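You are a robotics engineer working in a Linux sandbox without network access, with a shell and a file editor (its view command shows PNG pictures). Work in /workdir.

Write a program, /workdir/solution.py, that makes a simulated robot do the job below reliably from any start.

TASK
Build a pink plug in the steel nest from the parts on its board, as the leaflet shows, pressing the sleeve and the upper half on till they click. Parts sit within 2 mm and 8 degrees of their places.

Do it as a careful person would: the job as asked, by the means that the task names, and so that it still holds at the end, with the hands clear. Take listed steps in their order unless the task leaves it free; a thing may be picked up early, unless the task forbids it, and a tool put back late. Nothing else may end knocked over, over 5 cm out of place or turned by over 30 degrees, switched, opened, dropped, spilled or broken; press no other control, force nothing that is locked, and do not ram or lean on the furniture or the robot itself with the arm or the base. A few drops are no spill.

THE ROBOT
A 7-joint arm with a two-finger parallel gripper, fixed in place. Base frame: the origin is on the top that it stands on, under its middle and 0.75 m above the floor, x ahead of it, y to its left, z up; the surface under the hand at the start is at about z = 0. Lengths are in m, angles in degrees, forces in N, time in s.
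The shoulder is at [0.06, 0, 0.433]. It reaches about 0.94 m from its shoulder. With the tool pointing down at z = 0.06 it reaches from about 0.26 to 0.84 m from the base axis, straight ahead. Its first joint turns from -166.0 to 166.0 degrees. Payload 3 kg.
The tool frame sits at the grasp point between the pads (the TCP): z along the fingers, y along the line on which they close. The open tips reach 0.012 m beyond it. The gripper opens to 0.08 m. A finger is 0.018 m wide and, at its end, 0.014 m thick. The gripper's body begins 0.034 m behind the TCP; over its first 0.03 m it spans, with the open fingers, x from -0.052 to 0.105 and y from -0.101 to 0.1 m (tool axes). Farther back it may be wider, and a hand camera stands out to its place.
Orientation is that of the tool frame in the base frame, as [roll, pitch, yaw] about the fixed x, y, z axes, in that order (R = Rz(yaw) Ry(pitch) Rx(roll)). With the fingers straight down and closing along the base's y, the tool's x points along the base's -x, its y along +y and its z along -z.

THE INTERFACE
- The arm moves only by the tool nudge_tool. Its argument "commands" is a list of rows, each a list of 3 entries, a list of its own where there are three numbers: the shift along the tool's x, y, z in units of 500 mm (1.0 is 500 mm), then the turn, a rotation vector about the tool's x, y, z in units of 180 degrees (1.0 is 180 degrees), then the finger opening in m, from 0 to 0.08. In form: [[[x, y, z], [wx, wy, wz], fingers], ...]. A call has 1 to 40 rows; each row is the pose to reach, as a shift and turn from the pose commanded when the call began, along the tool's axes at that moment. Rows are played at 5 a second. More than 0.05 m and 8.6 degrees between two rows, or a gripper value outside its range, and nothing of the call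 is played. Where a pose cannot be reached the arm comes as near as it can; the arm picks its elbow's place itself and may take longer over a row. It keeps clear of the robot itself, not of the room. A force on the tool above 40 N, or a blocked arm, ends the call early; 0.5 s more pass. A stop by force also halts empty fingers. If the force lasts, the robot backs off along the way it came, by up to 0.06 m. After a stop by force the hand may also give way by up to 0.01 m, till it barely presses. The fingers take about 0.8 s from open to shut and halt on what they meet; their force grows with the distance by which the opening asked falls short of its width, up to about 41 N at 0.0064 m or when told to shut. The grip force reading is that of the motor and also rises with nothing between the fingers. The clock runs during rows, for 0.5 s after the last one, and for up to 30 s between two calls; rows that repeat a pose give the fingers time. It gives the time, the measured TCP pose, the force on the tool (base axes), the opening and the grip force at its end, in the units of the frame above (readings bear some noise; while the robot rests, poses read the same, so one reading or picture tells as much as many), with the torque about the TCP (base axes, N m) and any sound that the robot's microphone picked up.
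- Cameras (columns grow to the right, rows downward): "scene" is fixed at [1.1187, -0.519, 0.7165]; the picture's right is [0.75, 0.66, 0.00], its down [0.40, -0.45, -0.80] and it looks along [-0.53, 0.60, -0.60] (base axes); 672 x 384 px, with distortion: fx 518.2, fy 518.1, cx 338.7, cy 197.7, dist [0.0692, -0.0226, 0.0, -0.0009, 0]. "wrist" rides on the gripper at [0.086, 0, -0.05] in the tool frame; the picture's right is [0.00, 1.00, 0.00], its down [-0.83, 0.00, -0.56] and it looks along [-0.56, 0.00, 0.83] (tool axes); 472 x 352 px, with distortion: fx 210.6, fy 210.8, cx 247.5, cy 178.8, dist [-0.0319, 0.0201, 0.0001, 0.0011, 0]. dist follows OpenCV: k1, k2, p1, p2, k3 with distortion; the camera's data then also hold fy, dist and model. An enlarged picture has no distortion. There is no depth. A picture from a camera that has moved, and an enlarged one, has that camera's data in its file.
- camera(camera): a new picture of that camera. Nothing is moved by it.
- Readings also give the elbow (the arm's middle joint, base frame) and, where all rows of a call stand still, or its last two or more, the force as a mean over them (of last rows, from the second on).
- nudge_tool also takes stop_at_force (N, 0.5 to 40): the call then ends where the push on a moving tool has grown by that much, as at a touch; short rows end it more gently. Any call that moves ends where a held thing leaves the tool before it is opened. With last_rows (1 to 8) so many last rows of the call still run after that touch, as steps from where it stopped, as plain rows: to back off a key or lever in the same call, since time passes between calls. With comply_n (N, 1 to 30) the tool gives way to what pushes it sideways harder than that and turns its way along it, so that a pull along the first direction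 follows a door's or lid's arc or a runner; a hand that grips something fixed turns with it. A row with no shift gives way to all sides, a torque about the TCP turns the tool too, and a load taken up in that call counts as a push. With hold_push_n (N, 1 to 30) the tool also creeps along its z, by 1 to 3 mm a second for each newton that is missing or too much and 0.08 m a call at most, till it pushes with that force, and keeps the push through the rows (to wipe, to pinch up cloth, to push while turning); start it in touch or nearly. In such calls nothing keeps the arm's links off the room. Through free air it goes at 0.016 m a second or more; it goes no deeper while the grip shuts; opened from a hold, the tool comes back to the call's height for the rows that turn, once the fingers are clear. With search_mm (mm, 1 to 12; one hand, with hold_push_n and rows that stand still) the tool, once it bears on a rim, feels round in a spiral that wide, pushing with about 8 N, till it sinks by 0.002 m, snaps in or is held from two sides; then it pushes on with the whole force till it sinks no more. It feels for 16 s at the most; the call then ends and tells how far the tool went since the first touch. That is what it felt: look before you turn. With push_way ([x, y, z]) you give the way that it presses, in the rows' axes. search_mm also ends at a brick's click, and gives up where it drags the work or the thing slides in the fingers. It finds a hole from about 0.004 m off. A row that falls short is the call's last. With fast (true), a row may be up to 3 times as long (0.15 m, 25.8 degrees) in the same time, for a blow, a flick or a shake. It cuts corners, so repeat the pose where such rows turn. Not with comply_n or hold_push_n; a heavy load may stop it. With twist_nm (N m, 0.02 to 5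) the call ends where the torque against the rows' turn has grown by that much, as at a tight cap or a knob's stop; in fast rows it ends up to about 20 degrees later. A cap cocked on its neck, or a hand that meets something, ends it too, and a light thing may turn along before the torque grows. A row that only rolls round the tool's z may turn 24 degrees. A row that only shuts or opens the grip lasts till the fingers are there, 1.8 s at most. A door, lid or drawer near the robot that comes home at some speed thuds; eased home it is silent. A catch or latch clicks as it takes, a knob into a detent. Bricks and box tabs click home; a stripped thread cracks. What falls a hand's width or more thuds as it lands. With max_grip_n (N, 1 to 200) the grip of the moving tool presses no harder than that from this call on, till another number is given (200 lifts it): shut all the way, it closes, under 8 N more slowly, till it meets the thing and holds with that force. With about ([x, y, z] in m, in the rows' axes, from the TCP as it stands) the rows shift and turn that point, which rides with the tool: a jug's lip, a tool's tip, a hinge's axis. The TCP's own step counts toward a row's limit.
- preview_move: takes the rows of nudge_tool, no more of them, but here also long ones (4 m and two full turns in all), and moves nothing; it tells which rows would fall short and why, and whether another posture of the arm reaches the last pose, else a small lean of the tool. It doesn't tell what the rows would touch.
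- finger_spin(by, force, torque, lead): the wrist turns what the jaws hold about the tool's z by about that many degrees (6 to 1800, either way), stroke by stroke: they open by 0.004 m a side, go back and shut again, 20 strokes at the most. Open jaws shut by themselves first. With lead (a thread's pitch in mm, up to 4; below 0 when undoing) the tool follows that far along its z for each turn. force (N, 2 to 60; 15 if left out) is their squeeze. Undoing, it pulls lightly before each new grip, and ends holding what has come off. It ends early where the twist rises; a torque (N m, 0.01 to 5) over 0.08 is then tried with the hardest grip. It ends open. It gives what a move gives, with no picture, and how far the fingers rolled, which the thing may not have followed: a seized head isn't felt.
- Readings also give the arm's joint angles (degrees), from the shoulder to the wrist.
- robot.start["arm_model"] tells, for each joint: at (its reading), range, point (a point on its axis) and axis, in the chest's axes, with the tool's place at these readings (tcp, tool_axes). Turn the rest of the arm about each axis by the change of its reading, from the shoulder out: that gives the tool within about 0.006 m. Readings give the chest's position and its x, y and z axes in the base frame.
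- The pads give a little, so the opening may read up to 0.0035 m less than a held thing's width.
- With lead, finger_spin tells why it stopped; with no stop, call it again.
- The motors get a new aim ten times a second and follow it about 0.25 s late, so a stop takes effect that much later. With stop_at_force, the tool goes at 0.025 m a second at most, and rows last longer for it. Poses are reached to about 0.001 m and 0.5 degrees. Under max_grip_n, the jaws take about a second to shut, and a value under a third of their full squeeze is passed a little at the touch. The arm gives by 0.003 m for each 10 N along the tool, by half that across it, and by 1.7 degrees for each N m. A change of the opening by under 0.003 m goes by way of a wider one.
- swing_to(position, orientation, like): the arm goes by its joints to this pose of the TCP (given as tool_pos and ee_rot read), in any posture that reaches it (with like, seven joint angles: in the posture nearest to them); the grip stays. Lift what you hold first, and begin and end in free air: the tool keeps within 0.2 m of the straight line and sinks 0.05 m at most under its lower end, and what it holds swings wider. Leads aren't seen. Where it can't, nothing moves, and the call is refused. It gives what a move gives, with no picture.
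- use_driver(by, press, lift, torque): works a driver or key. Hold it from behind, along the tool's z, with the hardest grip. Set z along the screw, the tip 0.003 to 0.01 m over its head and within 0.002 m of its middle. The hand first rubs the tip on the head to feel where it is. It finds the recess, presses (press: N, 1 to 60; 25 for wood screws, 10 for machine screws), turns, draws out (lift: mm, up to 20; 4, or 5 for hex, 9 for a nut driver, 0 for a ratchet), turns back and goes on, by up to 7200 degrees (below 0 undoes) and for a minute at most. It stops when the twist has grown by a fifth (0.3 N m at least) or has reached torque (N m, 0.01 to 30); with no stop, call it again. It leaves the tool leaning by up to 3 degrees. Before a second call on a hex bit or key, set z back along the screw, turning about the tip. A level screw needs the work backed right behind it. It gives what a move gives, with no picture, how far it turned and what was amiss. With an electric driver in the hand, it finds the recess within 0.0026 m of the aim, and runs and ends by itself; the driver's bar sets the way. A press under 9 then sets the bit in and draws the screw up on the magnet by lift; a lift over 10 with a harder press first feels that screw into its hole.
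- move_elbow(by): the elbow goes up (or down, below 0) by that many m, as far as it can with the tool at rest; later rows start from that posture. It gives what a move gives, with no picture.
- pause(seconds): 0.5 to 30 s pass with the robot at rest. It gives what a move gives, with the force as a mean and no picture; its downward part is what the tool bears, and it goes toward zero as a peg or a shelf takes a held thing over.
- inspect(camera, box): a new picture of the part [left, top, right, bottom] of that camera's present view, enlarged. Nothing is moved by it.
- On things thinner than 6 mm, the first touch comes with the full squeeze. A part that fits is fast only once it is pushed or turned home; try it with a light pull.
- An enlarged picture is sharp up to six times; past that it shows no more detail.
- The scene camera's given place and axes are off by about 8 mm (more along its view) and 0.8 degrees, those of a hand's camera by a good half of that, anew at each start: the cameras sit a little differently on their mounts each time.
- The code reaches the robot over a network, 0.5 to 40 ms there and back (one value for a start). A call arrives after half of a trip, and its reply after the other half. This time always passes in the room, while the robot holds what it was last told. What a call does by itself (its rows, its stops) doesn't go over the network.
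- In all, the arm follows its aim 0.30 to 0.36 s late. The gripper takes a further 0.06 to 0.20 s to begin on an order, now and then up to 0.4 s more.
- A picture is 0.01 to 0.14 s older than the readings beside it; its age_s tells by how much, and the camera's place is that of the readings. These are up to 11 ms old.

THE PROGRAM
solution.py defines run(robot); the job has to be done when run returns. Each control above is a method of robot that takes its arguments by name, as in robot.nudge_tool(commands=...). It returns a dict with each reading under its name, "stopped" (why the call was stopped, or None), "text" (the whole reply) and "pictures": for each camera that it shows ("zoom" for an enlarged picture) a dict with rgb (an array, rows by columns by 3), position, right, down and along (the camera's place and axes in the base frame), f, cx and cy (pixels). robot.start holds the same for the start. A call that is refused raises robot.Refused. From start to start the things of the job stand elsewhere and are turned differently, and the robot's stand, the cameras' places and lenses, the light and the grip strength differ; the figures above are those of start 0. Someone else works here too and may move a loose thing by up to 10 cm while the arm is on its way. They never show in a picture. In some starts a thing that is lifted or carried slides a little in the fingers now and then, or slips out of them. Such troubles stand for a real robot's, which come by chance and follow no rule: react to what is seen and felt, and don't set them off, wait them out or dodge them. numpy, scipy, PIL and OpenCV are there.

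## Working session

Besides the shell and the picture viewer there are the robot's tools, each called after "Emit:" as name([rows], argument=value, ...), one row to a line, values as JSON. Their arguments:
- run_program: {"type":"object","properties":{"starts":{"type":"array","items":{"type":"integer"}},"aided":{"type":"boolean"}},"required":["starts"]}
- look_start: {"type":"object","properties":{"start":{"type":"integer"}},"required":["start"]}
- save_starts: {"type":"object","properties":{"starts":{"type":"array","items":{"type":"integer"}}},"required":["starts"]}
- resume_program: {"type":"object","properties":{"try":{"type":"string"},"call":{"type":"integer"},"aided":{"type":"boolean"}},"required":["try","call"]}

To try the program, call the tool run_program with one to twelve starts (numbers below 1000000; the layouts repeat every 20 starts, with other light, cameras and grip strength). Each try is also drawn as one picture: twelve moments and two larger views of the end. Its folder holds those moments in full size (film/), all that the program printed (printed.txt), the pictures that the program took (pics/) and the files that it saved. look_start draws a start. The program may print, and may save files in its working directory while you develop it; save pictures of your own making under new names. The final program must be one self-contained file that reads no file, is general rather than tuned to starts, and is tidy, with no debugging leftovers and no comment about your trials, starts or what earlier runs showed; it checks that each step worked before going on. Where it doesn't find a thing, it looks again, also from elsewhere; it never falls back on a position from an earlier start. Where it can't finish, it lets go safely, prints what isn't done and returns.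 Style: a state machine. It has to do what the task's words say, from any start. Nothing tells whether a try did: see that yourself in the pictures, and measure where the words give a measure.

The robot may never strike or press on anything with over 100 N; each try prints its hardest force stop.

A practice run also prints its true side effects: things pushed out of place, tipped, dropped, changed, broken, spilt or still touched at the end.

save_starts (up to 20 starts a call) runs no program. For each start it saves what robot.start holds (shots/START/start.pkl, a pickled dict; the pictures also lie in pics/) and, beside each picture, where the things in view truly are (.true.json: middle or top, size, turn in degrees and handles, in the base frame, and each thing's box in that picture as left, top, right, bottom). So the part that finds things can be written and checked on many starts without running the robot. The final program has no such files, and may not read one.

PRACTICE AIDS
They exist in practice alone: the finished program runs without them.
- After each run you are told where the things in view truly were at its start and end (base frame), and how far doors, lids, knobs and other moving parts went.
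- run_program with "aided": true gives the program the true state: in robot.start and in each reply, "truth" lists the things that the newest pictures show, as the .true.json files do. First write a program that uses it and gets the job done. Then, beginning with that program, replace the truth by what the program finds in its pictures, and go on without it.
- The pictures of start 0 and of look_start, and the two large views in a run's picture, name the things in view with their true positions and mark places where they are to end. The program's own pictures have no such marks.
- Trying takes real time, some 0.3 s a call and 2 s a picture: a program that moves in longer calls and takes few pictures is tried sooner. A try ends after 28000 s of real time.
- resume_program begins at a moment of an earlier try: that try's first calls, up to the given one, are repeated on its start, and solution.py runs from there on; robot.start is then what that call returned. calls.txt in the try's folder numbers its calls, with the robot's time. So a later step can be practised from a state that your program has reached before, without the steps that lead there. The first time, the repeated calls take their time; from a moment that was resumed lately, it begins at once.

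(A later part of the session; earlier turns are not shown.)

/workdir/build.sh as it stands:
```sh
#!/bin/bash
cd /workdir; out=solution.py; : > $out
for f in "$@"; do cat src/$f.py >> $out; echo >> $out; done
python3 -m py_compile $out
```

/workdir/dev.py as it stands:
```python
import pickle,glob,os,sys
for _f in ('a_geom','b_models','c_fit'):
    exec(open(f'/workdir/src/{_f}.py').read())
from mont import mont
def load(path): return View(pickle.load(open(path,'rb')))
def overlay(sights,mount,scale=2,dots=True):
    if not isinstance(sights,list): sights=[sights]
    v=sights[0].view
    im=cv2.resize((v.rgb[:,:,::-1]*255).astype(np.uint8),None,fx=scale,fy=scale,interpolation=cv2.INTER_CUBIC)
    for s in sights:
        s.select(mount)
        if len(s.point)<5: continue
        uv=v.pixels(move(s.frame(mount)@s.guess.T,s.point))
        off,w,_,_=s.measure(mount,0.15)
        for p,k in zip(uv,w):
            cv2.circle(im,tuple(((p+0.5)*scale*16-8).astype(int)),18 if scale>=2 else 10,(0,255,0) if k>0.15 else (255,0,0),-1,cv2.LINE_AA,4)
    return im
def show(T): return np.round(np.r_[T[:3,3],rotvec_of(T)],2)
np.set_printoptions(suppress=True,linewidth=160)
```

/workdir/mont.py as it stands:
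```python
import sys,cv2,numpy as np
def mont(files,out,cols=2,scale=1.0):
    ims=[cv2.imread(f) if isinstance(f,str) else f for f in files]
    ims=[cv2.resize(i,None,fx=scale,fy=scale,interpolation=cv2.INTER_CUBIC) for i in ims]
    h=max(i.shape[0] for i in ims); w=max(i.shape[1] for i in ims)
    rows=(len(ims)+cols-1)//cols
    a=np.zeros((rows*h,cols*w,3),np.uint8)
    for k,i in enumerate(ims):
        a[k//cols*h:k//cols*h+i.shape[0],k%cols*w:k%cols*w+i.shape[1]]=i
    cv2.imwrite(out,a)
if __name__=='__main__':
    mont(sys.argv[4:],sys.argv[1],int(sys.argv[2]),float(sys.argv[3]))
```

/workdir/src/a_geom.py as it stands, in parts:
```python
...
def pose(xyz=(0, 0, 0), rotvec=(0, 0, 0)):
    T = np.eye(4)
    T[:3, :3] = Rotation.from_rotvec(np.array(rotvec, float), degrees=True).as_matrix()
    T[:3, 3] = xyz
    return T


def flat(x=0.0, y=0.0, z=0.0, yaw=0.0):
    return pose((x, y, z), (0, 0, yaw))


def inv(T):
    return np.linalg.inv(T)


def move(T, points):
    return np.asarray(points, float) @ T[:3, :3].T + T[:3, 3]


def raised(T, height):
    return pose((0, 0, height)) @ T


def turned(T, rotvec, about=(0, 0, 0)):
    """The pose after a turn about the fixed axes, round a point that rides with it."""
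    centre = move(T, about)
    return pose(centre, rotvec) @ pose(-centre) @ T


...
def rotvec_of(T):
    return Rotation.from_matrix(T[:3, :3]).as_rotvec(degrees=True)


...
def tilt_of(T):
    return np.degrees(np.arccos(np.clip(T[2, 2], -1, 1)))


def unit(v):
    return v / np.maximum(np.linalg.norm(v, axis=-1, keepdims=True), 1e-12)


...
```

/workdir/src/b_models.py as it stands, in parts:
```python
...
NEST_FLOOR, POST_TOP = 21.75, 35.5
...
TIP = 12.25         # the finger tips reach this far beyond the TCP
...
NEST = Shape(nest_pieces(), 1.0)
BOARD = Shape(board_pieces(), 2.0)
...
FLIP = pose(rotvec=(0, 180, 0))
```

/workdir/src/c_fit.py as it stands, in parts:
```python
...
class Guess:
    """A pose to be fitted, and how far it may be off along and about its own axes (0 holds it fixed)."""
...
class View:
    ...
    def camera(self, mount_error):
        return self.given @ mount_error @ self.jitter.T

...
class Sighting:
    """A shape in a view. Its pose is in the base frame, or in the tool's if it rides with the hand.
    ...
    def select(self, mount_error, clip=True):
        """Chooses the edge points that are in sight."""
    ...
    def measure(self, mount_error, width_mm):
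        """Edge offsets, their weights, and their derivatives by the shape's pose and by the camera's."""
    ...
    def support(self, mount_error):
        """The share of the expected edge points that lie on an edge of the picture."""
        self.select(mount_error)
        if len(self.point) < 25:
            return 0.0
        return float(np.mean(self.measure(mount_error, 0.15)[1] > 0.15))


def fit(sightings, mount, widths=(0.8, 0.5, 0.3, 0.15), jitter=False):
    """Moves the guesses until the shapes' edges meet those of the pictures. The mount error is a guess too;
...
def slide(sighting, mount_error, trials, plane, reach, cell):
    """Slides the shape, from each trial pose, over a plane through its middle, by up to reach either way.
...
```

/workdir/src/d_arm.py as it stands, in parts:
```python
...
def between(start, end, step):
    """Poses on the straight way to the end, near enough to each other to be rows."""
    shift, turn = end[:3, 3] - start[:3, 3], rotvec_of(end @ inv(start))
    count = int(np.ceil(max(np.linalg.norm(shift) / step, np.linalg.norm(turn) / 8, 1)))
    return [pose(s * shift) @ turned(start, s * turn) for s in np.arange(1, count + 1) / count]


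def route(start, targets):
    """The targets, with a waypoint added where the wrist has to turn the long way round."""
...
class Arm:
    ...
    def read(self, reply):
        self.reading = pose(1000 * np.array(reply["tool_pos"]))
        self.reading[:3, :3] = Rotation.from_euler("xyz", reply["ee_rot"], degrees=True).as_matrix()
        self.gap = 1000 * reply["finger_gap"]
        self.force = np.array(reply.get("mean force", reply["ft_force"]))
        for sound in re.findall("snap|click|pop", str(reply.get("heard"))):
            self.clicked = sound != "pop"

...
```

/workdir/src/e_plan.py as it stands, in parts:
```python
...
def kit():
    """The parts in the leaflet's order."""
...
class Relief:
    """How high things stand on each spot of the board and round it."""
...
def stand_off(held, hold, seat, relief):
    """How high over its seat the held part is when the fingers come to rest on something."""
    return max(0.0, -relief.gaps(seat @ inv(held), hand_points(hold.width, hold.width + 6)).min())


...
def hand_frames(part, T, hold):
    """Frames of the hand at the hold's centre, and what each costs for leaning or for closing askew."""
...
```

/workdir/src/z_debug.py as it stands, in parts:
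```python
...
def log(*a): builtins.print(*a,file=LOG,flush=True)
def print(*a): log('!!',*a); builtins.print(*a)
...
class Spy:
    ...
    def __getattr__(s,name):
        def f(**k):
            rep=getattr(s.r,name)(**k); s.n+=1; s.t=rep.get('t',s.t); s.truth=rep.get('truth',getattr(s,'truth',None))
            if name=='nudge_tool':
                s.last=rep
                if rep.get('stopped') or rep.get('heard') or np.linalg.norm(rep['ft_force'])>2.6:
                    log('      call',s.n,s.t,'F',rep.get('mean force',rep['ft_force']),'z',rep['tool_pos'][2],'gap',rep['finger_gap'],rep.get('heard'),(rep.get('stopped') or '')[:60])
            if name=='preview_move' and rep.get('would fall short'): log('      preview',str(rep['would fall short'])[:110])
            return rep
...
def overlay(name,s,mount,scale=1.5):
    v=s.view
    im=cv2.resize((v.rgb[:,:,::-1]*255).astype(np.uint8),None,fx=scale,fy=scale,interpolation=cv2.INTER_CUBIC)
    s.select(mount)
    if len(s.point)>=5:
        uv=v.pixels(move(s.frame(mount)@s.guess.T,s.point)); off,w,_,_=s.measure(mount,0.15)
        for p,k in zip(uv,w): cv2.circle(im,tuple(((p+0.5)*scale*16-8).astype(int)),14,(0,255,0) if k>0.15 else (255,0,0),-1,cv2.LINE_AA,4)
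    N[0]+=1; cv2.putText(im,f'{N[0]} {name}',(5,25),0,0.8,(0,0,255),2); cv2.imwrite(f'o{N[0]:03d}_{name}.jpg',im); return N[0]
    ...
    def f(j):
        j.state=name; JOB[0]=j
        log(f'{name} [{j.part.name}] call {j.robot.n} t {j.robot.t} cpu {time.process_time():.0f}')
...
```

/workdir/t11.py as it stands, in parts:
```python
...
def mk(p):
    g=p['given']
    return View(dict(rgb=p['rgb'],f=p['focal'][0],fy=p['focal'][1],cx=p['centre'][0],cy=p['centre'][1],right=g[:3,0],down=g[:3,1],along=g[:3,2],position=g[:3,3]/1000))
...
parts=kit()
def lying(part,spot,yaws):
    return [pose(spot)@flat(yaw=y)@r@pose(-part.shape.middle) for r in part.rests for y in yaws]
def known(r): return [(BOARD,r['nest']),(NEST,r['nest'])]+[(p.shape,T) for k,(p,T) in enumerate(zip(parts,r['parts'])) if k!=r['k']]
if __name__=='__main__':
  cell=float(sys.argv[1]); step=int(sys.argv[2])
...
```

View /workdir/runs/020_start12/film.png

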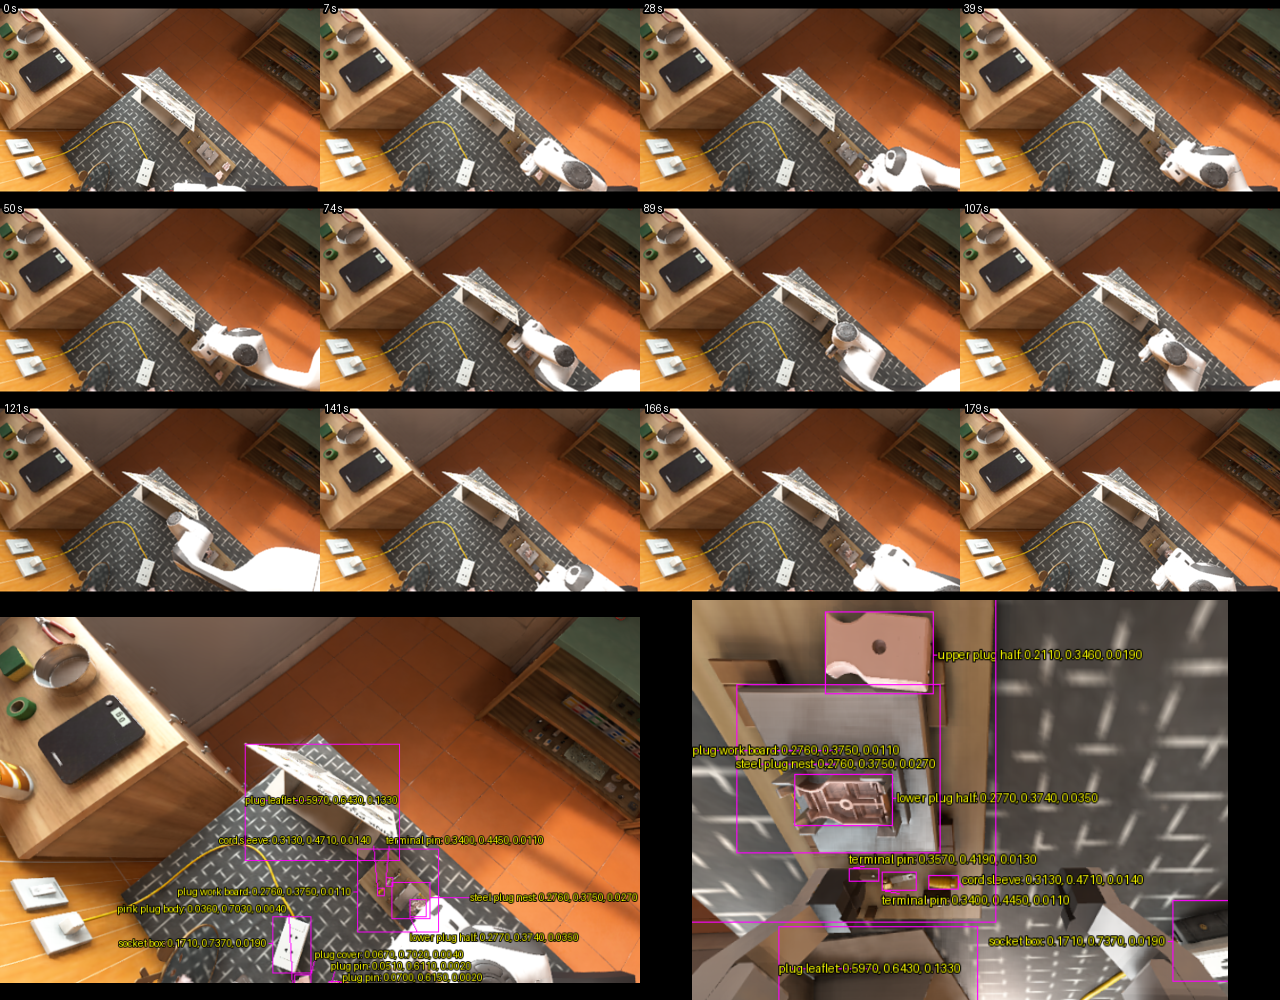

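```bash
cd /workdir && tail -6 runs/020_start11/calls.txt | cut -c1-400; echo; sed -n 28,44p runs/020_start17/calls.txt | cut -c1-300; grep -B12 -m1 "does not go" runs/020_start12/log.txt | cut -c1-200
```

```text
26 17.6 s preview_move
27 17.6 s preview_move
28 17.7 s preview_move
29 17.7 s preview_move
30 20.1 s nudge_tool
31 21.5 s nudge_tool

28 32.7 s nudge_tool
29 34.5 s nudge_tool
30 35.9 s nudge_tool
31 37.3 s nudge_tool
32 40.7 s nudge_tool
33 40.8 s camera
34 40.8 s preview_move
35 42.2 s nudge_tool
36 42.2 s inspect
37 42.2 s preview_move
38 43.1 s nudge_tool
39 44.6 s nudge_tool
40 45.8 s nudge_tool
41 45.8 s preview_move
42 47.5 s nudge_tool
43 48.9 s nudge_tool
44 50.1 s nudge_tool
    grasp 4.5 axis 1 direct True open 52.7 [-114.85  -26.92   27.2    -0.2     0.1   179.99]
    see 2 low [-114.85  -26.83   10.17   -0.16   -0.28    0.04] 0.8
    settle 2 [-0.04  0.27  0.17]
carry [lower half] call 45 t 35.1 cpu 2
    held 3 [-0.25 -0.07 -0.26 -0.32 -0.25  0.05] 0.79 bite -1.15 gap 42.4 vs seat 
    see 4 nest [ 0.12 -0.01 -0.09 -0.05  0.01 -0.02] 0.83
align [lower half] call 49 t 37.6 cpu 3
    held 5 [ 0.09 -0.02 -0.02 -0.17  0.01  0.24] 0.78 bite -1.24 gap 42.4 vs seat [ 0.2  -0.37 17.44  0.02  0.13  0.26]
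    see 6 nest [ 0.14 -0.14 -0.07 -0.05  0.01  0.01] 0.79
insert [lower half] call 51 t 39.0 cpu 3
      call 52 43.2 F [0.1, -0.6, 1.2] z 0.0571 gap 0.0424 None stopped in row 16: the force on the tool changed by as much 
      call 53 44.5 F [-0.39, -0.44, 2.98] z 0.057 gap 0.0424 None 
TROUBLE it does not go in
```

```bash
cd /workdir && python3 -c "
import pickle
s=pickle.load(open('shots/11/start.pkl','rb'))
print(s.keys()); print(s['arm_model']); print(s['text'][:1500])"; python3 mont.py v.png 2 1.0 runs/020_start11/film/*1[01]*.png runs/020_start17/film/*0[4-5]*.png; ls runs/020_start17/film
```

```text
dict_keys(['stopped', 'text', 't', 'tool_pos', 'ee_rot', 'ft_force', 'moment', 'finger_gap', 'gripper_force', 'joint angles', 'elbow', 'chest position', 'chest axes', 'pictures', 'arm_model'])
{'at': [18.21, -14.11, -42.9, 148.11, -14.0, 43.21, -13.52], 'range': [[-164.0, 164.0], [-99.0, 99.0], [-164.0, 164.0], [6.0, 174.0], [-164.0, 164.0], [-33.0, 179.0], [-209.0, 119.0]], 'point': [[0.06, 0.0, 0.0], [0.06, 0.0, 0.0], [-0.0132, -0.0241, 0.3065], [0.0601, -0.0591, 0.3212], [0.3677, -0.1535, 0.0961], [0.3677, -0.1535, 0.0961], [0.4533, -0.174, -0.011]], 'axis': [[0.0, 0.0, 1.0], [-0.3125, 0.9499, 0.0], [-0.2316, -0.0762, 0.9698], [0.3982, 0.9022, 0.1659], [0.6656, -0.1596, -0.7291], [0.2336, 0.9723, 0.0004], [-0.0002, 0.0004, -1.0]], 'slides': [False, False, False, False, False, False, False], 'tcp': [0.4532, -0.1739, -0.111], 'tool_axes': [[-1.0, -0.0001, 0.0002], [-0.0001, 1.0, 0.0004], [-0.0002, 0.0004, -1.0]]}
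t: 0.0
tool_pos: [0.4535, -0.1739, 0.3222]
ee_rot: [-180.0, 0.0, -180.0]
ft_force: [0.0, 0.4, 0.4]
moment: [-0.03, -0.01, -0.03]
finger_gap: 0.08
gripper_force: 0.0
joint angles: [18.2, -14.1, -42.9, 148.1, -14.0, 43.2, -13.5]
elbow: [0.0597, -0.0611, 0.7555]
chest position: [-0.0001, -0.0001, 0.4329]
chest axes: [[1.0, 0.0, 0.0], [0.0, 1.0, 0.0], [0.0, 0.0, 1.0]]
00_0s.png
01_7s.png
02_16s.png
03_28s.png
04_41s.png
05_46s.png
06_58s.png
07_63s.png
08_77s.png
09_88s.png
10_94s.png
11_99s.png
```

```bash
cd /workdir && cat > src/x_short.py <<'E'
def run(robot):
    s=robot.start; print({k:v for k,v in s.items() if k in('tool_pos','ee_rot','joint angles')})
    T=pose(1000*np.array(s['tool_pos'])); T[:3,:3]=Rotation.from_euler('xyz',s['ee_rot'],degrees=True).as_matrix()
    tgt=flat(500,56,89)@FLIP
    rows=[[list(P[:3,3]/500),list(rotvec_of(P)/180),0.08] for P in [inv(T)@Q for Q in between(T,tgt,30)+[tgt]*2]]
    print(robot.preview_move(commands=rows)['text'][:600])
    print(robot.nudge_tool(commands=rows,comply_n=8)['text'][:900])
E
./build.sh a_geom b_models c_fit d_arm x_short
```

```text
(no output)
```

Emit:
resume_program(try="020_start17", call=35)

```text
start 17: the program ran to its end; ended at 43 s after 2 calls; force stops 0; side effects: none; picture: runs/021_start17/film.png
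truly, at the start (base frame, m): lower plug half middle [0.345, 0.044, 0.023], turned 0.0 degrees; terminal pin middle [0.556, 0.036, 0.024], turned 0.0 degrees; terminal pin middle [0.598, 0.036, 0.024], turned 0.0 degrees; cord sleeve middle [0.575, 0.105, 0.024], turned 0.0 degrees; upper plug half middle [0.345, 0.109, 0.023], turned 0.0 degrees; steel plug nest middle [0.46, 0.07, 0.027], turned 0.0 degrees; plug work board middle [0.46, 0.07, 0.011], turned 0.0 degrees
truly, at the end (base frame, m): lower plug half middle [0.412, 0.056, 0.027], turned 0.0 degrees; terminal pin middle [0.556, 0.036, 0.024], turned 0.0 degrees; terminal pin middle [0.598, 0.036, 0.024], turned 0.0 degrees; cord sleeve middle [0.575, 0.105, 0.024], turned 0.0 degrees; upper plug half middle [0.345, 0.109, 0.023], turned 0.0 degrees; steel plug nest middle [0.46, 0.07, 0.027], turned 0.0 degrees; plug work board middle [0.46, 0.07, 0.011], turned 0.0 degrees; stripped lead end middle [0.454, 0.357, 0.003], turned 15.0 degrees; plug pin middle [0.484, 0.386, 0.002], turned -122.0 degrees; yellow screwdriver middle [0.395, 0.404, 0.008], turned 4.0 degrees; case screw middle [0.547, 0.409, 0.002], turned 140.0 degrees
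{'tool_pos': [0.4131, 0.045, 0.1983], 'ee_rot': [-179.9, 0.1, -180.0], 'joint angles': [82.2, -2.3, -77.0, 163.9, -8.1, 16.7, 13.0]}
every row is in reach
t: 42.8
tool_pos: [0.4146, 0.0451, 0.1976]
ee_rot: [-179.9, 0.1, -180.0]
ft_force: [-0.4, 0.3, 0.0]
moment: [-0.05, 0.02, -0.02]
finger_gap: 0.0801
gripper_force: 0.0
joint angles: [84.6, -0.9, -78.2, 163.7, -3.2, 16.4, 9.6]
elbow: [0.1413, 0.0045, 0.7485]
out of reach, approached as far as the arm can: row 1 (row 1: the arm can't take that pose from this posture; short by 0.025 m and 0.0 degrees)
joints allow a turn about the tool's z of: [160.0, -260.0]
chest position: [-0.0001, 0.0001, 0.433]
chest axes: [[1.0, 0.0, 0.0], [0.0, 1.0, 0.0], [0.0, 0.0, 1.0]]
```

```bash
cd /workdir && cat > src/x_short.py <<'E'
def run(robot):
    def P(s):
        T=pose(1000*np.array(s['tool_pos'])); T[:3,:3]=Rotation.from_euler('xyz',s['ee_rot'],degrees=True).as_matrix(); return T
    S=[robot.start]
    def go(tgt,step,**k):
        T=P(S[0])
        rows=[[list(P_[:3,3]/500),list(rotvec_of(P_)/180),0.08] for P_ in [inv(T)@Q for Q in between(T,tgt,step)+[tgt]*2]]
        r=S[0]=robot.nudge_tool(commands=rows,**k)
        print(step,k,r['t'],r['tool_pos'],r['joint angles'],[ (a,str(b)[:90]) for a,b in r.items() if 'reach' in a])
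    tgt=flat(500,56,89)@FLIP; back=flat(413,45,198)@FLIP
    go(tgt,8,comply_n=8)
    go(back,30,comply_n=8)
    go(tgt,30)
    go(back,30)
    r=S[0]=robot.swing_to(position=[0.413,0.045,0.198],orientation=[180,0,180],like=[6,0,0,160,0,20,0]); print(r['t'],r['tool_pos'],r['joint angles'])
    for i in range(2):
        go(tgt,30,comply_n=8); go(flat(345,110,60,90)@FLIP,30,comply_n=8); go(back,30,comply_n=8)
    go(flat(350,-20,198)@FLIP,30,comply_n=8); go(flat(600,130,80)@FLIP,30,comply_n=8)
E
./build.sh a_geom b_models c_fit d_arm x_short
```

```text
(no output)
```

Emit:
resume_program(try="020_start17", call=35)

```text
start 17: the program ran to its end; ended at 79 s after 13 calls; force stops 0; side effects: none; picture: runs/022_start17/film.png
truly, at the start (base frame, m): lower plug half middle [0.345, 0.044, 0.023], turned 0.0 degrees; terminal pin middle [0.556, 0.036, 0.024], turned 0.0 degrees; terminal pin middle [0.598, 0.036, 0.024], turned 0.0 degrees; cord sleeve middle [0.575, 0.105, 0.024], turned 0.0 degrees; upper plug half middle [0.345, 0.109, 0.023], turned 0.0 degrees; steel plug nest middle [0.46, 0.07, 0.027], turned 0.0 degrees; plug work board middle [0.46, 0.07, 0.011], turned 0.0 degrees
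truly, at the end (base frame, m): lower plug half middle [0.412, 0.056, 0.027], turned 0.0 degrees; terminal pin middle [0.556, 0.036, 0.024], turned 0.0 degrees; terminal pin middle [0.598, 0.036, 0.024], turned 0.0 degrees; cord sleeve middle [0.575, 0.105, 0.024], turned 0.0 degrees; upper plug half middle [0.345, 0.109, 0.023], turned 0.0 degrees; steel plug nest middle [0.46, 0.07, 0.027], turned 0.0 degrees; plug work board middle [0.46, 0.07, 0.011], turned 0.0 degrees; plug leaflet middle [0.863, 0.115, 0.133], turned -4.0 degrees
truly, parts that move: red wire root turns from -90 (shut) to 90 (open) degrees: -0 at the start, -0 to -0 on the way, -0 at the end; carton lock tab turns from 0 (shut) to 120 (open) degrees: 165 at the start, 165 to 165 on the way, 165 at the end
8 {'comply_n': 8} 46.6 [0.4994, 0.0559, 0.0896] [42.8, 34.6, -25.5, 138.8, 57.3, 16.8, -34.8] []
30 {'comply_n': 8} 48.6 [0.4136, 0.0453, 0.1983] [76.2, -1.4, -70.0, 163.8, -4.4, 16.8, 10.4] []
30 {} 50.9 [0.4991, 0.0555, 0.0876] [43.2, 35.1, -25.9, 138.5, 58.2, 17.3, -35.5] []
30 {} 53.5 [0.4123, 0.0457, 0.1987] [83.1, -3.3, -78.6, 164.0, -11.0, 16.8, 15.1] []
56.7 [0.4133, 0.0451, 0.198] [35.1, -0.5, -28.0, 164.0, -0.8, 16.3, 7.8]
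30 {'comply_n': 8} 58.7 [0.4994, 0.0562, 0.0885] [21.4, 30.4, -8.5, 142.1, 29.2, 9.0, -14.8] []
30 {'comply_n': 8} 62.1 [0.3451, 0.1095, 0.0602] [22.3, 31.5, -2.2, 163.3, -4.2, -14.9, -65.4] []
30 {'comply_n': 8} 65.6 [0.4132, 0.0456, 0.1982] [29.6, -0.5, -22.4, 164.0, -1.2, 16.5, 8.1] []
30 {'comply_n': 8} 67.6 [0.4999, 0.0564, 0.0884] [17.7, 30.1, -5.9, 142.7, 23.4, 7.8, -10.4] []
30 {'comply_n': 8} 71.0 [0.3446, 0.1089, 0.0604] [24.6, 31.5, -5.5, 163.2, -10.2, -14.9, -60.4] []
30 {'comply_n': 8} 74.4 [0.4137, 0.045, 0.1976] [21.3, -0.4, -14.1, 163.9, 0.4, 16.4, 6.9] []
30 {'comply_n': 8} 75.8 [0.3578, -0.0122, 0.1977] [12.5, -8.4, -18.3, 173.8, -10.6, 14.6, 4.6] [('out of reach, approached as far as the arm can', 'row 4 (row 4: joint 4 at its end (1 is at the shoulder); short by 0.011 m and 0.0 degrees)')]
30 {'comply_n': 8} 79.1 [0.6007, 0.1292, 0.0798] [21.6, 40.0, -6.7, 121.1, 13.3, 19.5, 4.0] []
```

```bash
cd /workdir && python3 - <<'E'
s=open('src/z_debug.py').read()
s=s.replace("            if name=='preview_move' and","""                for a,b in rep.items():
                    if 'out of reach' in a: log('      SHORT call',s.n,str(b)[:120],rep['tool_pos'],rep['joint angles'])
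            if name=='preview_move' and""")
open('src/z_debug.py','w').write(s)
E
cat > src/x_short.py <<'E'
def run(robot):
    def P(s):
        T=pose(1000*np.array(s['tool_pos'])); T[:3,:3]=Rotation.from_euler('xyz',s['ee_rot'],degrees=True).as_matrix(); return T
    S=[robot.start]; print(S[0]['tool_pos'],S[0]['ee_rot'],S[0]['joint angles'])
    def rows(tgts,step):
        T=P(S[0]); ps=[T]
        for t in route(T,tgts): ps+=between(ps[-1],t,step) if step else [t]
        return [[list(P_[:3,3]/500),list(rotvec_of(P_)/180),0.05] for P_ in [inv(T)@Q for Q in ps[1:]]]
    def go(tgt,step,**k):
        r=S[0]=robot.nudge_tool(commands=rows([tgt],step)[:40],**k)
        print(step,k,r['t'],r['tool_pos'],r['ee_rot'],r['joint angles'],[ (a[:5],str(b)[:120]) for a,b in r.items() if 'reach' in a])
    nest=flat(269,-240,9,-45)
    g=nest@pose((-112.67,-26.4,27),(-15.9,0,-179.3))@FLIP
    over=raised(g,28)
    print(robot.preview_move(commands=rows([over,g],0))['text'][:500])
    print(robot.preview_move(commands=rows([over,g],30))['text'][:500])
    go(over,30,comply_n=8); go(over,8,comply_n=8); go(over,8); go(raised(g,12),8,comply_n=8)
E
./build.sh a_geom b_models c_fit d_arm x_short
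```

```text
(no output)
```

Emit:
resume_program(try="020_start11", call=15)

```text
start 11: the program ran to its end; ended at 25 s after 6 calls; force stops 0; side effects: none; picture: runs/023_start11/film.png
truly, at the start (base frame, m): lower plug half middle [0.169, -0.178, 0.023], turned -45.0 degrees; terminal pin middle [0.312, -0.333, 0.024], turned -45.0 degrees; terminal pin middle [0.342, -0.362, 0.024], turned -45.0 degrees; cord sleeve middle [0.374, -0.297, 0.024], turned -45.0 degrees; upper plug half middle [0.215, -0.132, 0.023], turned -45.0 degrees; socket box middle [0.631, -0.135, 0.019], turned -17.0 degrees; plug pin middle [0.509, -0.034, 0.002], turned -167.0 degrees; plug pin middle [0.505, -0.016, 0.002], turned 36.0 degrees; steel plug nest middle [0.269, -0.24, 0.027], turned -45.0 degrees; plug work board middle [0.269, -0.24, 0.011], turned -45.0 degrees; plug cover middle [0.596, -0.032, 0.004], turned 105.0 degrees; pink plug body middle [0.597, 0.0, 0.004], turned -67.0 degrees; yellow screwdriver middle [0.459, 0.042, 0.008], turned -41.0 degrees; plug leaflet middle [0.592, -0.486, 0.133], turned -49.0 degrees; handled pink plug middle [0.706, 0.049, 0.022], turned -48.0 degrees; narrow carton flap middle [0.552, 0.212, 0.115], turned to 103.0 degrees (shut 0.0, open 120.0)
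truly, at the end (base frame, m): lower plug half middle [0.169, -0.178, 0.023], turned -45.0 degrees; terminal pin middle [0.312, -0.333, 0.024], turned -45.0 degrees; terminal pin middle [0.342, -0.362, 0.024], turned -45.0 degrees; cord sleeve middle [0.374, -0.297, 0.024], turned -45.0 degrees; upper plug half middle [0.215, -0.132, 0.023], turned -45.0 degrees; steel plug nest middle [0.269, -0.24, 0.027], turned -45.0 degrees; plug work board middle [0.269, -0.24, 0.011], turned -45.0 degrees; yellow screwdriver middle [0.459, 0.042, 0.008], turned -41.0 degrees; remote control middle [0.076, 0.247, 0.011], turned -47.0 degrees
truly, parts that move: narrow carton flap turns from 0 (shut) to 120 (open) degrees: 103 at the start, 103 to 103 on the way, 103 at the end
[0.283, -0.2258, 0.089] [179.9, -0.2, -134.9] [-10.4, 27.7, -17.1, 153.4, 89.1, 7.7, -159.8]
every row is in reach
every row is in reach
30 {'comply_n': 8} 19.0 [0.2323, -0.2045, 0.078] [177.9, 4.6, -94.0] [-12.2, 28.4, -18.3, 157.5, 93.4, 11.9, -208.7] [('out o', 'row 6 (row 6: joint 7 at its end (1 is at the shoulder); short by 0.006 m and 4.0 degrees)')]
8 {'comply_n': 8} 22.4 [0.2022, -0.1909, 0.0708] [178.1, 7.1, -70.8] [-52.3, 26.7, -3.8, 171.0, -9.6, -10.4, -155.8] [('out o', 'row 5 (row 5: joint 2, 7 at its end (1 is at the shoulder); short by 0.005 m and 3.0 degrees)')]
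8 {} 24.0 [0.1702, -0.1797, 0.0639] [-179.7, 10.4, -44.5] [-47.8, 29.3, -13.6, 172.0, -21.6, -11.2, -174.9] []
8 {'comply_n': 8} 25.0 [0.1701, -0.1797, 0.0489] [-179.9, 9.9, -45.2] [-47.0, 34.2, -13.5, 170.3, -20.8, -15.0, -173.9] []
```

```bash
cd /workdir && grep -E "^insert|let go" runs/018_start*/log.txt | cut -c1-220; cat > t15.py <<'E'
from t11 import *
nest=np.eye(4); P=kit(); low=nest@flat(0,-1.52,NEST_FLOOR)
for p in P:
    seat=low@p.seat
    th=[(BOARD,nest),(NEST,nest)]+[(q.shape,low@q.seat) for q in P[:P.index(p)]]
    for h in p.holds:
        if h.leeway<0: continue
        for db in (0,0.7):
            for fr,c in hand_frames(p,seat,h):
                if tilt_of(fr@FLIP)>1: continue
                held=inv(fr@flat(0,0,h.bite+db-TIP))@seat
                print(p.name,h.axis,db,[round(stand_off(held,h,seat,Relief(nest,th,m)),2) for m in (0,0.5)],h.leeway); break
E
python3 t15.py
```

```text
runs/018_start0/log.txt:insert [lower half] call 34 t 36.9 cpu 3
runs/018_start0/log.txt:    let go at [ 0.42 -1.81 22.04  0.38 -0.19  0.2 ] vs seat [ 0.2   0.06  0.09  0.34 -0.19  0.2 ] [1.3 0.6 0.2] False
runs/018_start0/log.txt:insert [first pin] call 61 t 73.6 cpu 4
runs/018_start0/log.txt:    let go at [ 6.98 20.73 24.35 -0.08  0.22  0.49] vs seat [ 0.75 -0.05  0.47 -0.06  0.27  0.14] [0.3 0.2 1.5] False
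runs/018_start0/log.txt:insert [second pin] call 85 t 101.5 cpu 5
runs/018_start0/log.txt:    let go at [-6.19 20.42 25.23  0.1  -0.18  0.27] vs seat [-0.05  0.34  1.4   0.12 -0.13 -0.13] [0.1 0.8 2.1] False
runs/018_start0/log.txt:insert [sleeve] call 119 t 141.2 cpu 7
runs/018_start0/log.txt:    let go at [  0.63 -30.99  29.94   0.08  -0.03   0.48] vs seat [-0.01 -0.31  0.26  0.07  0.    0.35] [ 0.2 -0.3  0.9] True
runs/018_start0/log.txt:insert [upper half] call 156 t 186.5 cpu 10
runs/018_start0/log.txt:    let go at [  0.22  -2.    38.23  -1.02 179.73  -0.14] vs seat [ 0.25 -0.23 -0.29  0.16 -0.24 -0.26] [0.  0.5 0.3] True
runs/018_start12/log.txt:    let go at [-80.3   -0.18  13.22   0.13  -0.17 -90.19] vs seat None [-0.27 -0.04  0.15] False
runs/018_start12/log.txt:insert [lower half] call 75 t 75.0 cpu 5
runs/018_start12/log.txt:    let go at [ 0.46 -1.37 22.14 -0.1   0.04 -0.05] vs seat [ 0.15  0.26  0.38 -0.1   0.01  0.  ] [-0.5 -0.5  0.3] False
runs/018_start12/log.txt:insert [first pin] call 106 t 116.0 cpu 6
runs/018_start12/log.txt:    let go at [ 6.79 20.35 25.87 -0.07 -0.28  0.39] vs seat [ 0.03 -0.05  2.2  -0.02 -0.24  0.31] [ 0.3  0.2 -0.3] False
runs/018_start12/log.txt:insert [second pin] call 130 t 143.6 cpu 8
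runs/018_start12/log.txt:    let go at [-5.69 20.78 25.79 -0.11  0.2  -0.07] vs seat [ 0.02  0.3   2.13 -0.07  0.26 -0.12] [ 0.  -1.3  0.5] False
runs/018_start12/log.txt:insert [sleeve] call 154 t 170.3 cpu 9
runs/018_start12/log.txt:    let go at [  0.73 -30.88  29.89   0.08  -0.15  -0.01] vs seat [ 0.01 -0.37  0.22  0.14 -0.15  0.12] [0.5 0.1 1.3] True
runs/018_start12/log.txt:insert [upper half] call 183 t 206.0 cpu 11
runs/018_start12/log.txt:    let go at [  0.08  -1.18  38.46   0.08 179.82  -0.67] vs seat [ 0.34  0.48 -0.75  0.37 -0.17 -0.07] [ 0.2  0.7 -0.3] True
lower half 0 0 [0.0, 0.0] 2.0
lower half 0 0.7 [0.0, 0.0] 2.0
lower half 1 0 [np.float64(7.49), np.float64(7.62)] 9.0
lower half 1 0.7 [np.float64(8.19), np.float64(8.32)] 9.0
first pin 1 0 [np.float64(1.3), np.float64(1.32)] 2.3
first pin 1 0.7 [np.float64(2.0), np.float64(2.02)] 2.3
second pin 1 0 [np.float64(1.3), np.float64(1.32)] 2.3
second pin 1 0.7 [np.float64(2.0), np.float64(2.02)] 2.3
sleeve 1 0 [0.0, 0.0] 0.0
sleeve 1 0.7 [0.0, 0.0] 0.0
upper half 0 0 [0.0, 0.0] 1.0
upper half 0 0.7 [0.0, 0.0] 1.0
upper half 1 0 [0.0, 0.0] 2.5
upper half 1 0.7 [np.float64(0.62), np.float64(0.62)] 2.5
```

```bash
cd /workdir && cat > t16.py <<'E'
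from t11 import *
recs=[]
for d in sorted(glob.glob('runs/020_start*/drops.pkl')):
    for r in pickle.load(open(d,'rb')): r['s']=d.split('start')[1].split('/')[0]; recs.append(r)
def likely(view,M,part,spot,K=4):
    shape=part.shape; s=Sighting(view,shape,None); seeds=[]
    for sc,T in slide(s,M,lying(part,spot,range(0,360,10)),pose(spot),18,0.5):
        if len(seeds)<K and all(np.linalg.norm(rotvec_of(inv(T)@o))>25 for o in seeds): seeds.append(T)
    out=[]
    for T in seeds:
        trials=[turned(T,t,shape.middle) for t in product((-30,-15,0,15,30),(-30,-15,0,15,30),[0])]
        out+=slide(s,M,trials,pose(move(T,shape.middle)),4,0.4)[:1]
    return [T for _,T in sorted(out,key=lambda f:-f[0])]
def identify(views,M,part,spot,hiders):
    shape=part.shape
    hyps=[likely(v,M,part,spot) for v in views]
    def agree(T): 
        ss=[Sighting(v,shape,Guess(T)) for v in views]
        for s in ss: s.select(M)
        return sum(s.measure(M,0.6)[1].mean() for s in ss if len(s.point)>25)
    c=[]
    for v,h in zip(views,hyps):
        sight=unit(move(h[0],shape.middle)-v.camera(M)[:3,3])
        c+=[pose(d*sight)@h[0] for d in np.arange(-33,20,1.5)]
    middle=move(max(c,key=agree),shape.middle)
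    out=[]
    for T in sum(hyps,[]):
        g=Guess(pose(middle-move(T,shape.middle))@T,(4,4,4,15,15,15))
        ss=[Sighting(v,shape,g) for v in views]
        fit(ss,Guess(M),(1.5,0.8,0.5,0.3,0.15))
        sup=[s.support(M) for s in ss]; n=sum(len(s.point) for s in ss)
        sh=[Sighting(v,shape,g,hiders=hiders) for v in views]; sup2=[s.support(M) for s in sh]; n2=[len(s.point) for s in sh]
        out.append((np.mean(sup),g.T,n,np.dot(sup2,n2)/max(n,1),np.dot(sup2,n2)/max(1,sum(n2))))
    return sorted(out,key=lambda f:-f[0])
if __name__=='__main__':
  ims=[]
  for n,r in enumerate(recs):
    part=parts[r['k']]; c=1000*np.array(r['truth']['centre'])
    for kind in ('true','false'):
        if kind not in r: continue
        spot,vs=r[kind]; vs=[mk(v) for v in vs]; t0=time.time()
        out=identify(vs,r['M'],part,spot,known(r))
        s,T,N,sv,sh=out[0]
        alt=[(round(o[0],2),o[2]) for o in out if np.linalg.norm(rotvec_of(inv(T)@o[1]))>30 and r['k']!=3][:1]
        print(f"{n} s{r['s']} k{r['k']} {kind:5} t{r['truth']['tilt']:3d} | {s:.2f} n{N} vis {sv:.2f} {sh:.2f} alt {[(float(a),b) for a,b in alt]} tilt {tilt_of(T@inv(part.home)):4.0f} d {np.round(move(T,part.shape.middle)-c,0)} {time.time()-t0:.0f}s",flush=True)
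        im=overlay(Sighting(vs[1],part.shape,Guess(T)),r['M'],1); cv2.putText(im,f'{n} {kind} {s:.2f}',(65,55),0,0.9,(0,0,255),2); ims.append(im[30:-30,60:-60])
  mont(ims,'v.png',7,0.68)
E
python3 t16.py
```

```text
0 s12 k2 true  t 90 | 0.80 n979 vis 0.77 0.79 alt [(0.63, 1009)] tilt   89 d [-1.  0. -0.] 3s
1 s12 k3 true  t 41 | 0.83 n811 vis 0.82 0.83 alt [] tilt   41 d [-1.  0. -0.] 2s
2 s12 k4 true  t 27 | 0.65 n2021 vis 0.63 0.64 alt [(0.45, 2505)] tilt   28 d [-0. -0. -1.] 7s
2 s12 k4 false t 27 | 0.46 n2119 vis 0.37 0.54 alt [(0.4, 2744)] tilt    3 d [66. 28. 15.] 7s
3 s16 k0 true  t 30 | 0.67 n3517 vis 0.67 0.68 alt [(0.6, 2176)] tilt   31 d [ 0. -1. -1.] 9s
4 s16 k1 true  t 90 | 0.92 n981 vis 0.87 0.92 alt [(0.52, 873)] tilt   88 d [-0. -0. -0.] 3s
4 s16 k1 false t 90 | 0.46 n1008 vis 0.04 0.18 alt [(0.39, 866)] tilt   74 d [-32.  41.   4.] 2s
5 s16 k2 true  t  7 | 0.73 n1013 vis 0.52 0.74 alt [(0.67, 923)] tilt   11 d [ 1. -1. -1.] 3s
6 s16 k3 true  t  2 | 0.89 n802 vis 0.79 0.89 alt [] tilt    2 d [ 0. -1. -0.] 2s
7 s16 k4 true  t 40 | 0.72 n2207 vis 0.72 0.72 alt [(0.56, 2681)] tilt   41 d [ 0. -1. -0.] 7s
7 s16 k4 false t 40 | 0.30 n2104 vis 0.13 0.57 alt [(0.27, 2053)] tilt    6 d [74.  5.  2.] 7s
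8 s17 k4 true  t  0 | 0.84 n2196 vis 0.74 0.83 alt [(0.57, 2690)] tilt    0 d [ 1. -0. -0.] 7s
8 s17 k4 false t  0 | 0.26 n2205 vis 0.09 0.15 alt [(0.21, 2895)] tilt   16 d [-23. -16.   8.] 7s
9 s18 k1 true  t 90 | 0.48 n975 vis 0.06 0.49 alt [(0.42, 953)] tilt   89 d [  8.   3. -10.] 2s
9 s18 k1 false t 90 | 0.19 n820 vis 0.18 0.18 alt [(0.15, 959)] tilt  162 d [22. -2. 29.] 3s
10 s18 k2 true  t  0 | 0.54 n814 vis 0.54 0.54 alt [(0.53, 1025)] tilt  144 d [ 1. -2.  2.] 3s
11 s18 k3 true  t  2 | 0.86 n804 vis 0.81 0.87 alt [] tilt    1 d [ 1.  0. -1.] 2s
12 s18 k4 true  t 42 | 0.28 n1864 vis 0.20 0.27 alt [(0.25, 2102)] tilt   28 d [-16. -13.  -3.] 7s
12 s18 k4 false t 42 | 0.24 n2248 vis 0.10 0.14 alt [(0.17, 2134)] tilt   13 d [  0. -80.  -1.] 8s
13 s2 k0 true  t  0 | 0.84 n2053 vis 0.84 0.84 alt [(0.82, 3543)] tilt  180 d [ 1. -0.  1.] 10s
14 s2 k1 true  t 90 | 0.89 n1005 vis 0.88 0.89 alt [(0.64, 836)] tilt   89 d [ 1. -1.  0.] 3s
14 s2 k1 false t 90 | 0.46 n859 vis 0.38 0.45 alt [(0.45, 915)] tilt  160 d [-99. -22.  22.] 3s
15 s2 k2 true  t  7 | 0.86 n989 vis 0.83 0.86 alt [(0.65, 968)] tilt    6 d [ 0. -0. -0.] 3s
16 s3 k0 true  t  0 | 0.81 n2208 vis 0.81 0.81 alt [(0.8, 3702)] tilt  180 d [1. 0. 1.] 9s
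17 s3 k1 true  t  7 | 0.66 n866 vis 0.51 0.64 alt [(0.61, 991)] tilt  175 d [ 1. -1.  0.] 3s
17 s3 k1 false t  7 | 0.45 n676 vis 0.33 0.40 alt [(0.42, 742)] tilt  149 d [14. 51.  9.] 2s
18 s3 k2 true  t  7 | 0.49 n851 vis 0.42 0.54 alt [(0.47, 1002)] tilt  145 d [-2.  1.  5.] 3s
19 s3 k3 true  t 90 | 0.43 n554 vis 0.28 0.38 alt [] tilt   27 d [-16.  30.  -7.] 2s
20 s6 k0 true  t 27 | 0.42 n2150 vis 0.40 0.41 alt [(0.36, 2231)] tilt  163 d [ 1. -3. -8.] 9s
21 s6 k1 true  t  3 | 0.60 n978 vis 0.53 0.68 alt [(0.59, 879)] tilt    4 d [ 0. -0. -0.] 3s
21 s6 k1 false t  3 | 0.45 n850 vis 0.38 0.42 alt [(0.44, 980)] tilt  152 d [-53. -51.  19.] 3s
22 s6 k2 true  t  7 | 0.68 n987 vis 0.65 0.73 alt [(0.56, 819)] tilt    8 d [ 0. -0. -1.] 3s
23 s6 k3 true  t 96 | 0.66 n794 vis 0.66 0.67 alt [] tilt    7 d [-0. -1. -0.] 2s
24 s6 k4 true  t180 | 0.59 n2209 vis 0.58 0.60 alt [(0.57, 2695)] tilt    1 d [ 0. -1.  1.] 8s
24 s6 k4 false t180 | 0.32 n2419 vis 0.11 0.37 alt [(0.31, 2146)] tilt   28 d [ 91. -19.  12.] 8s
```

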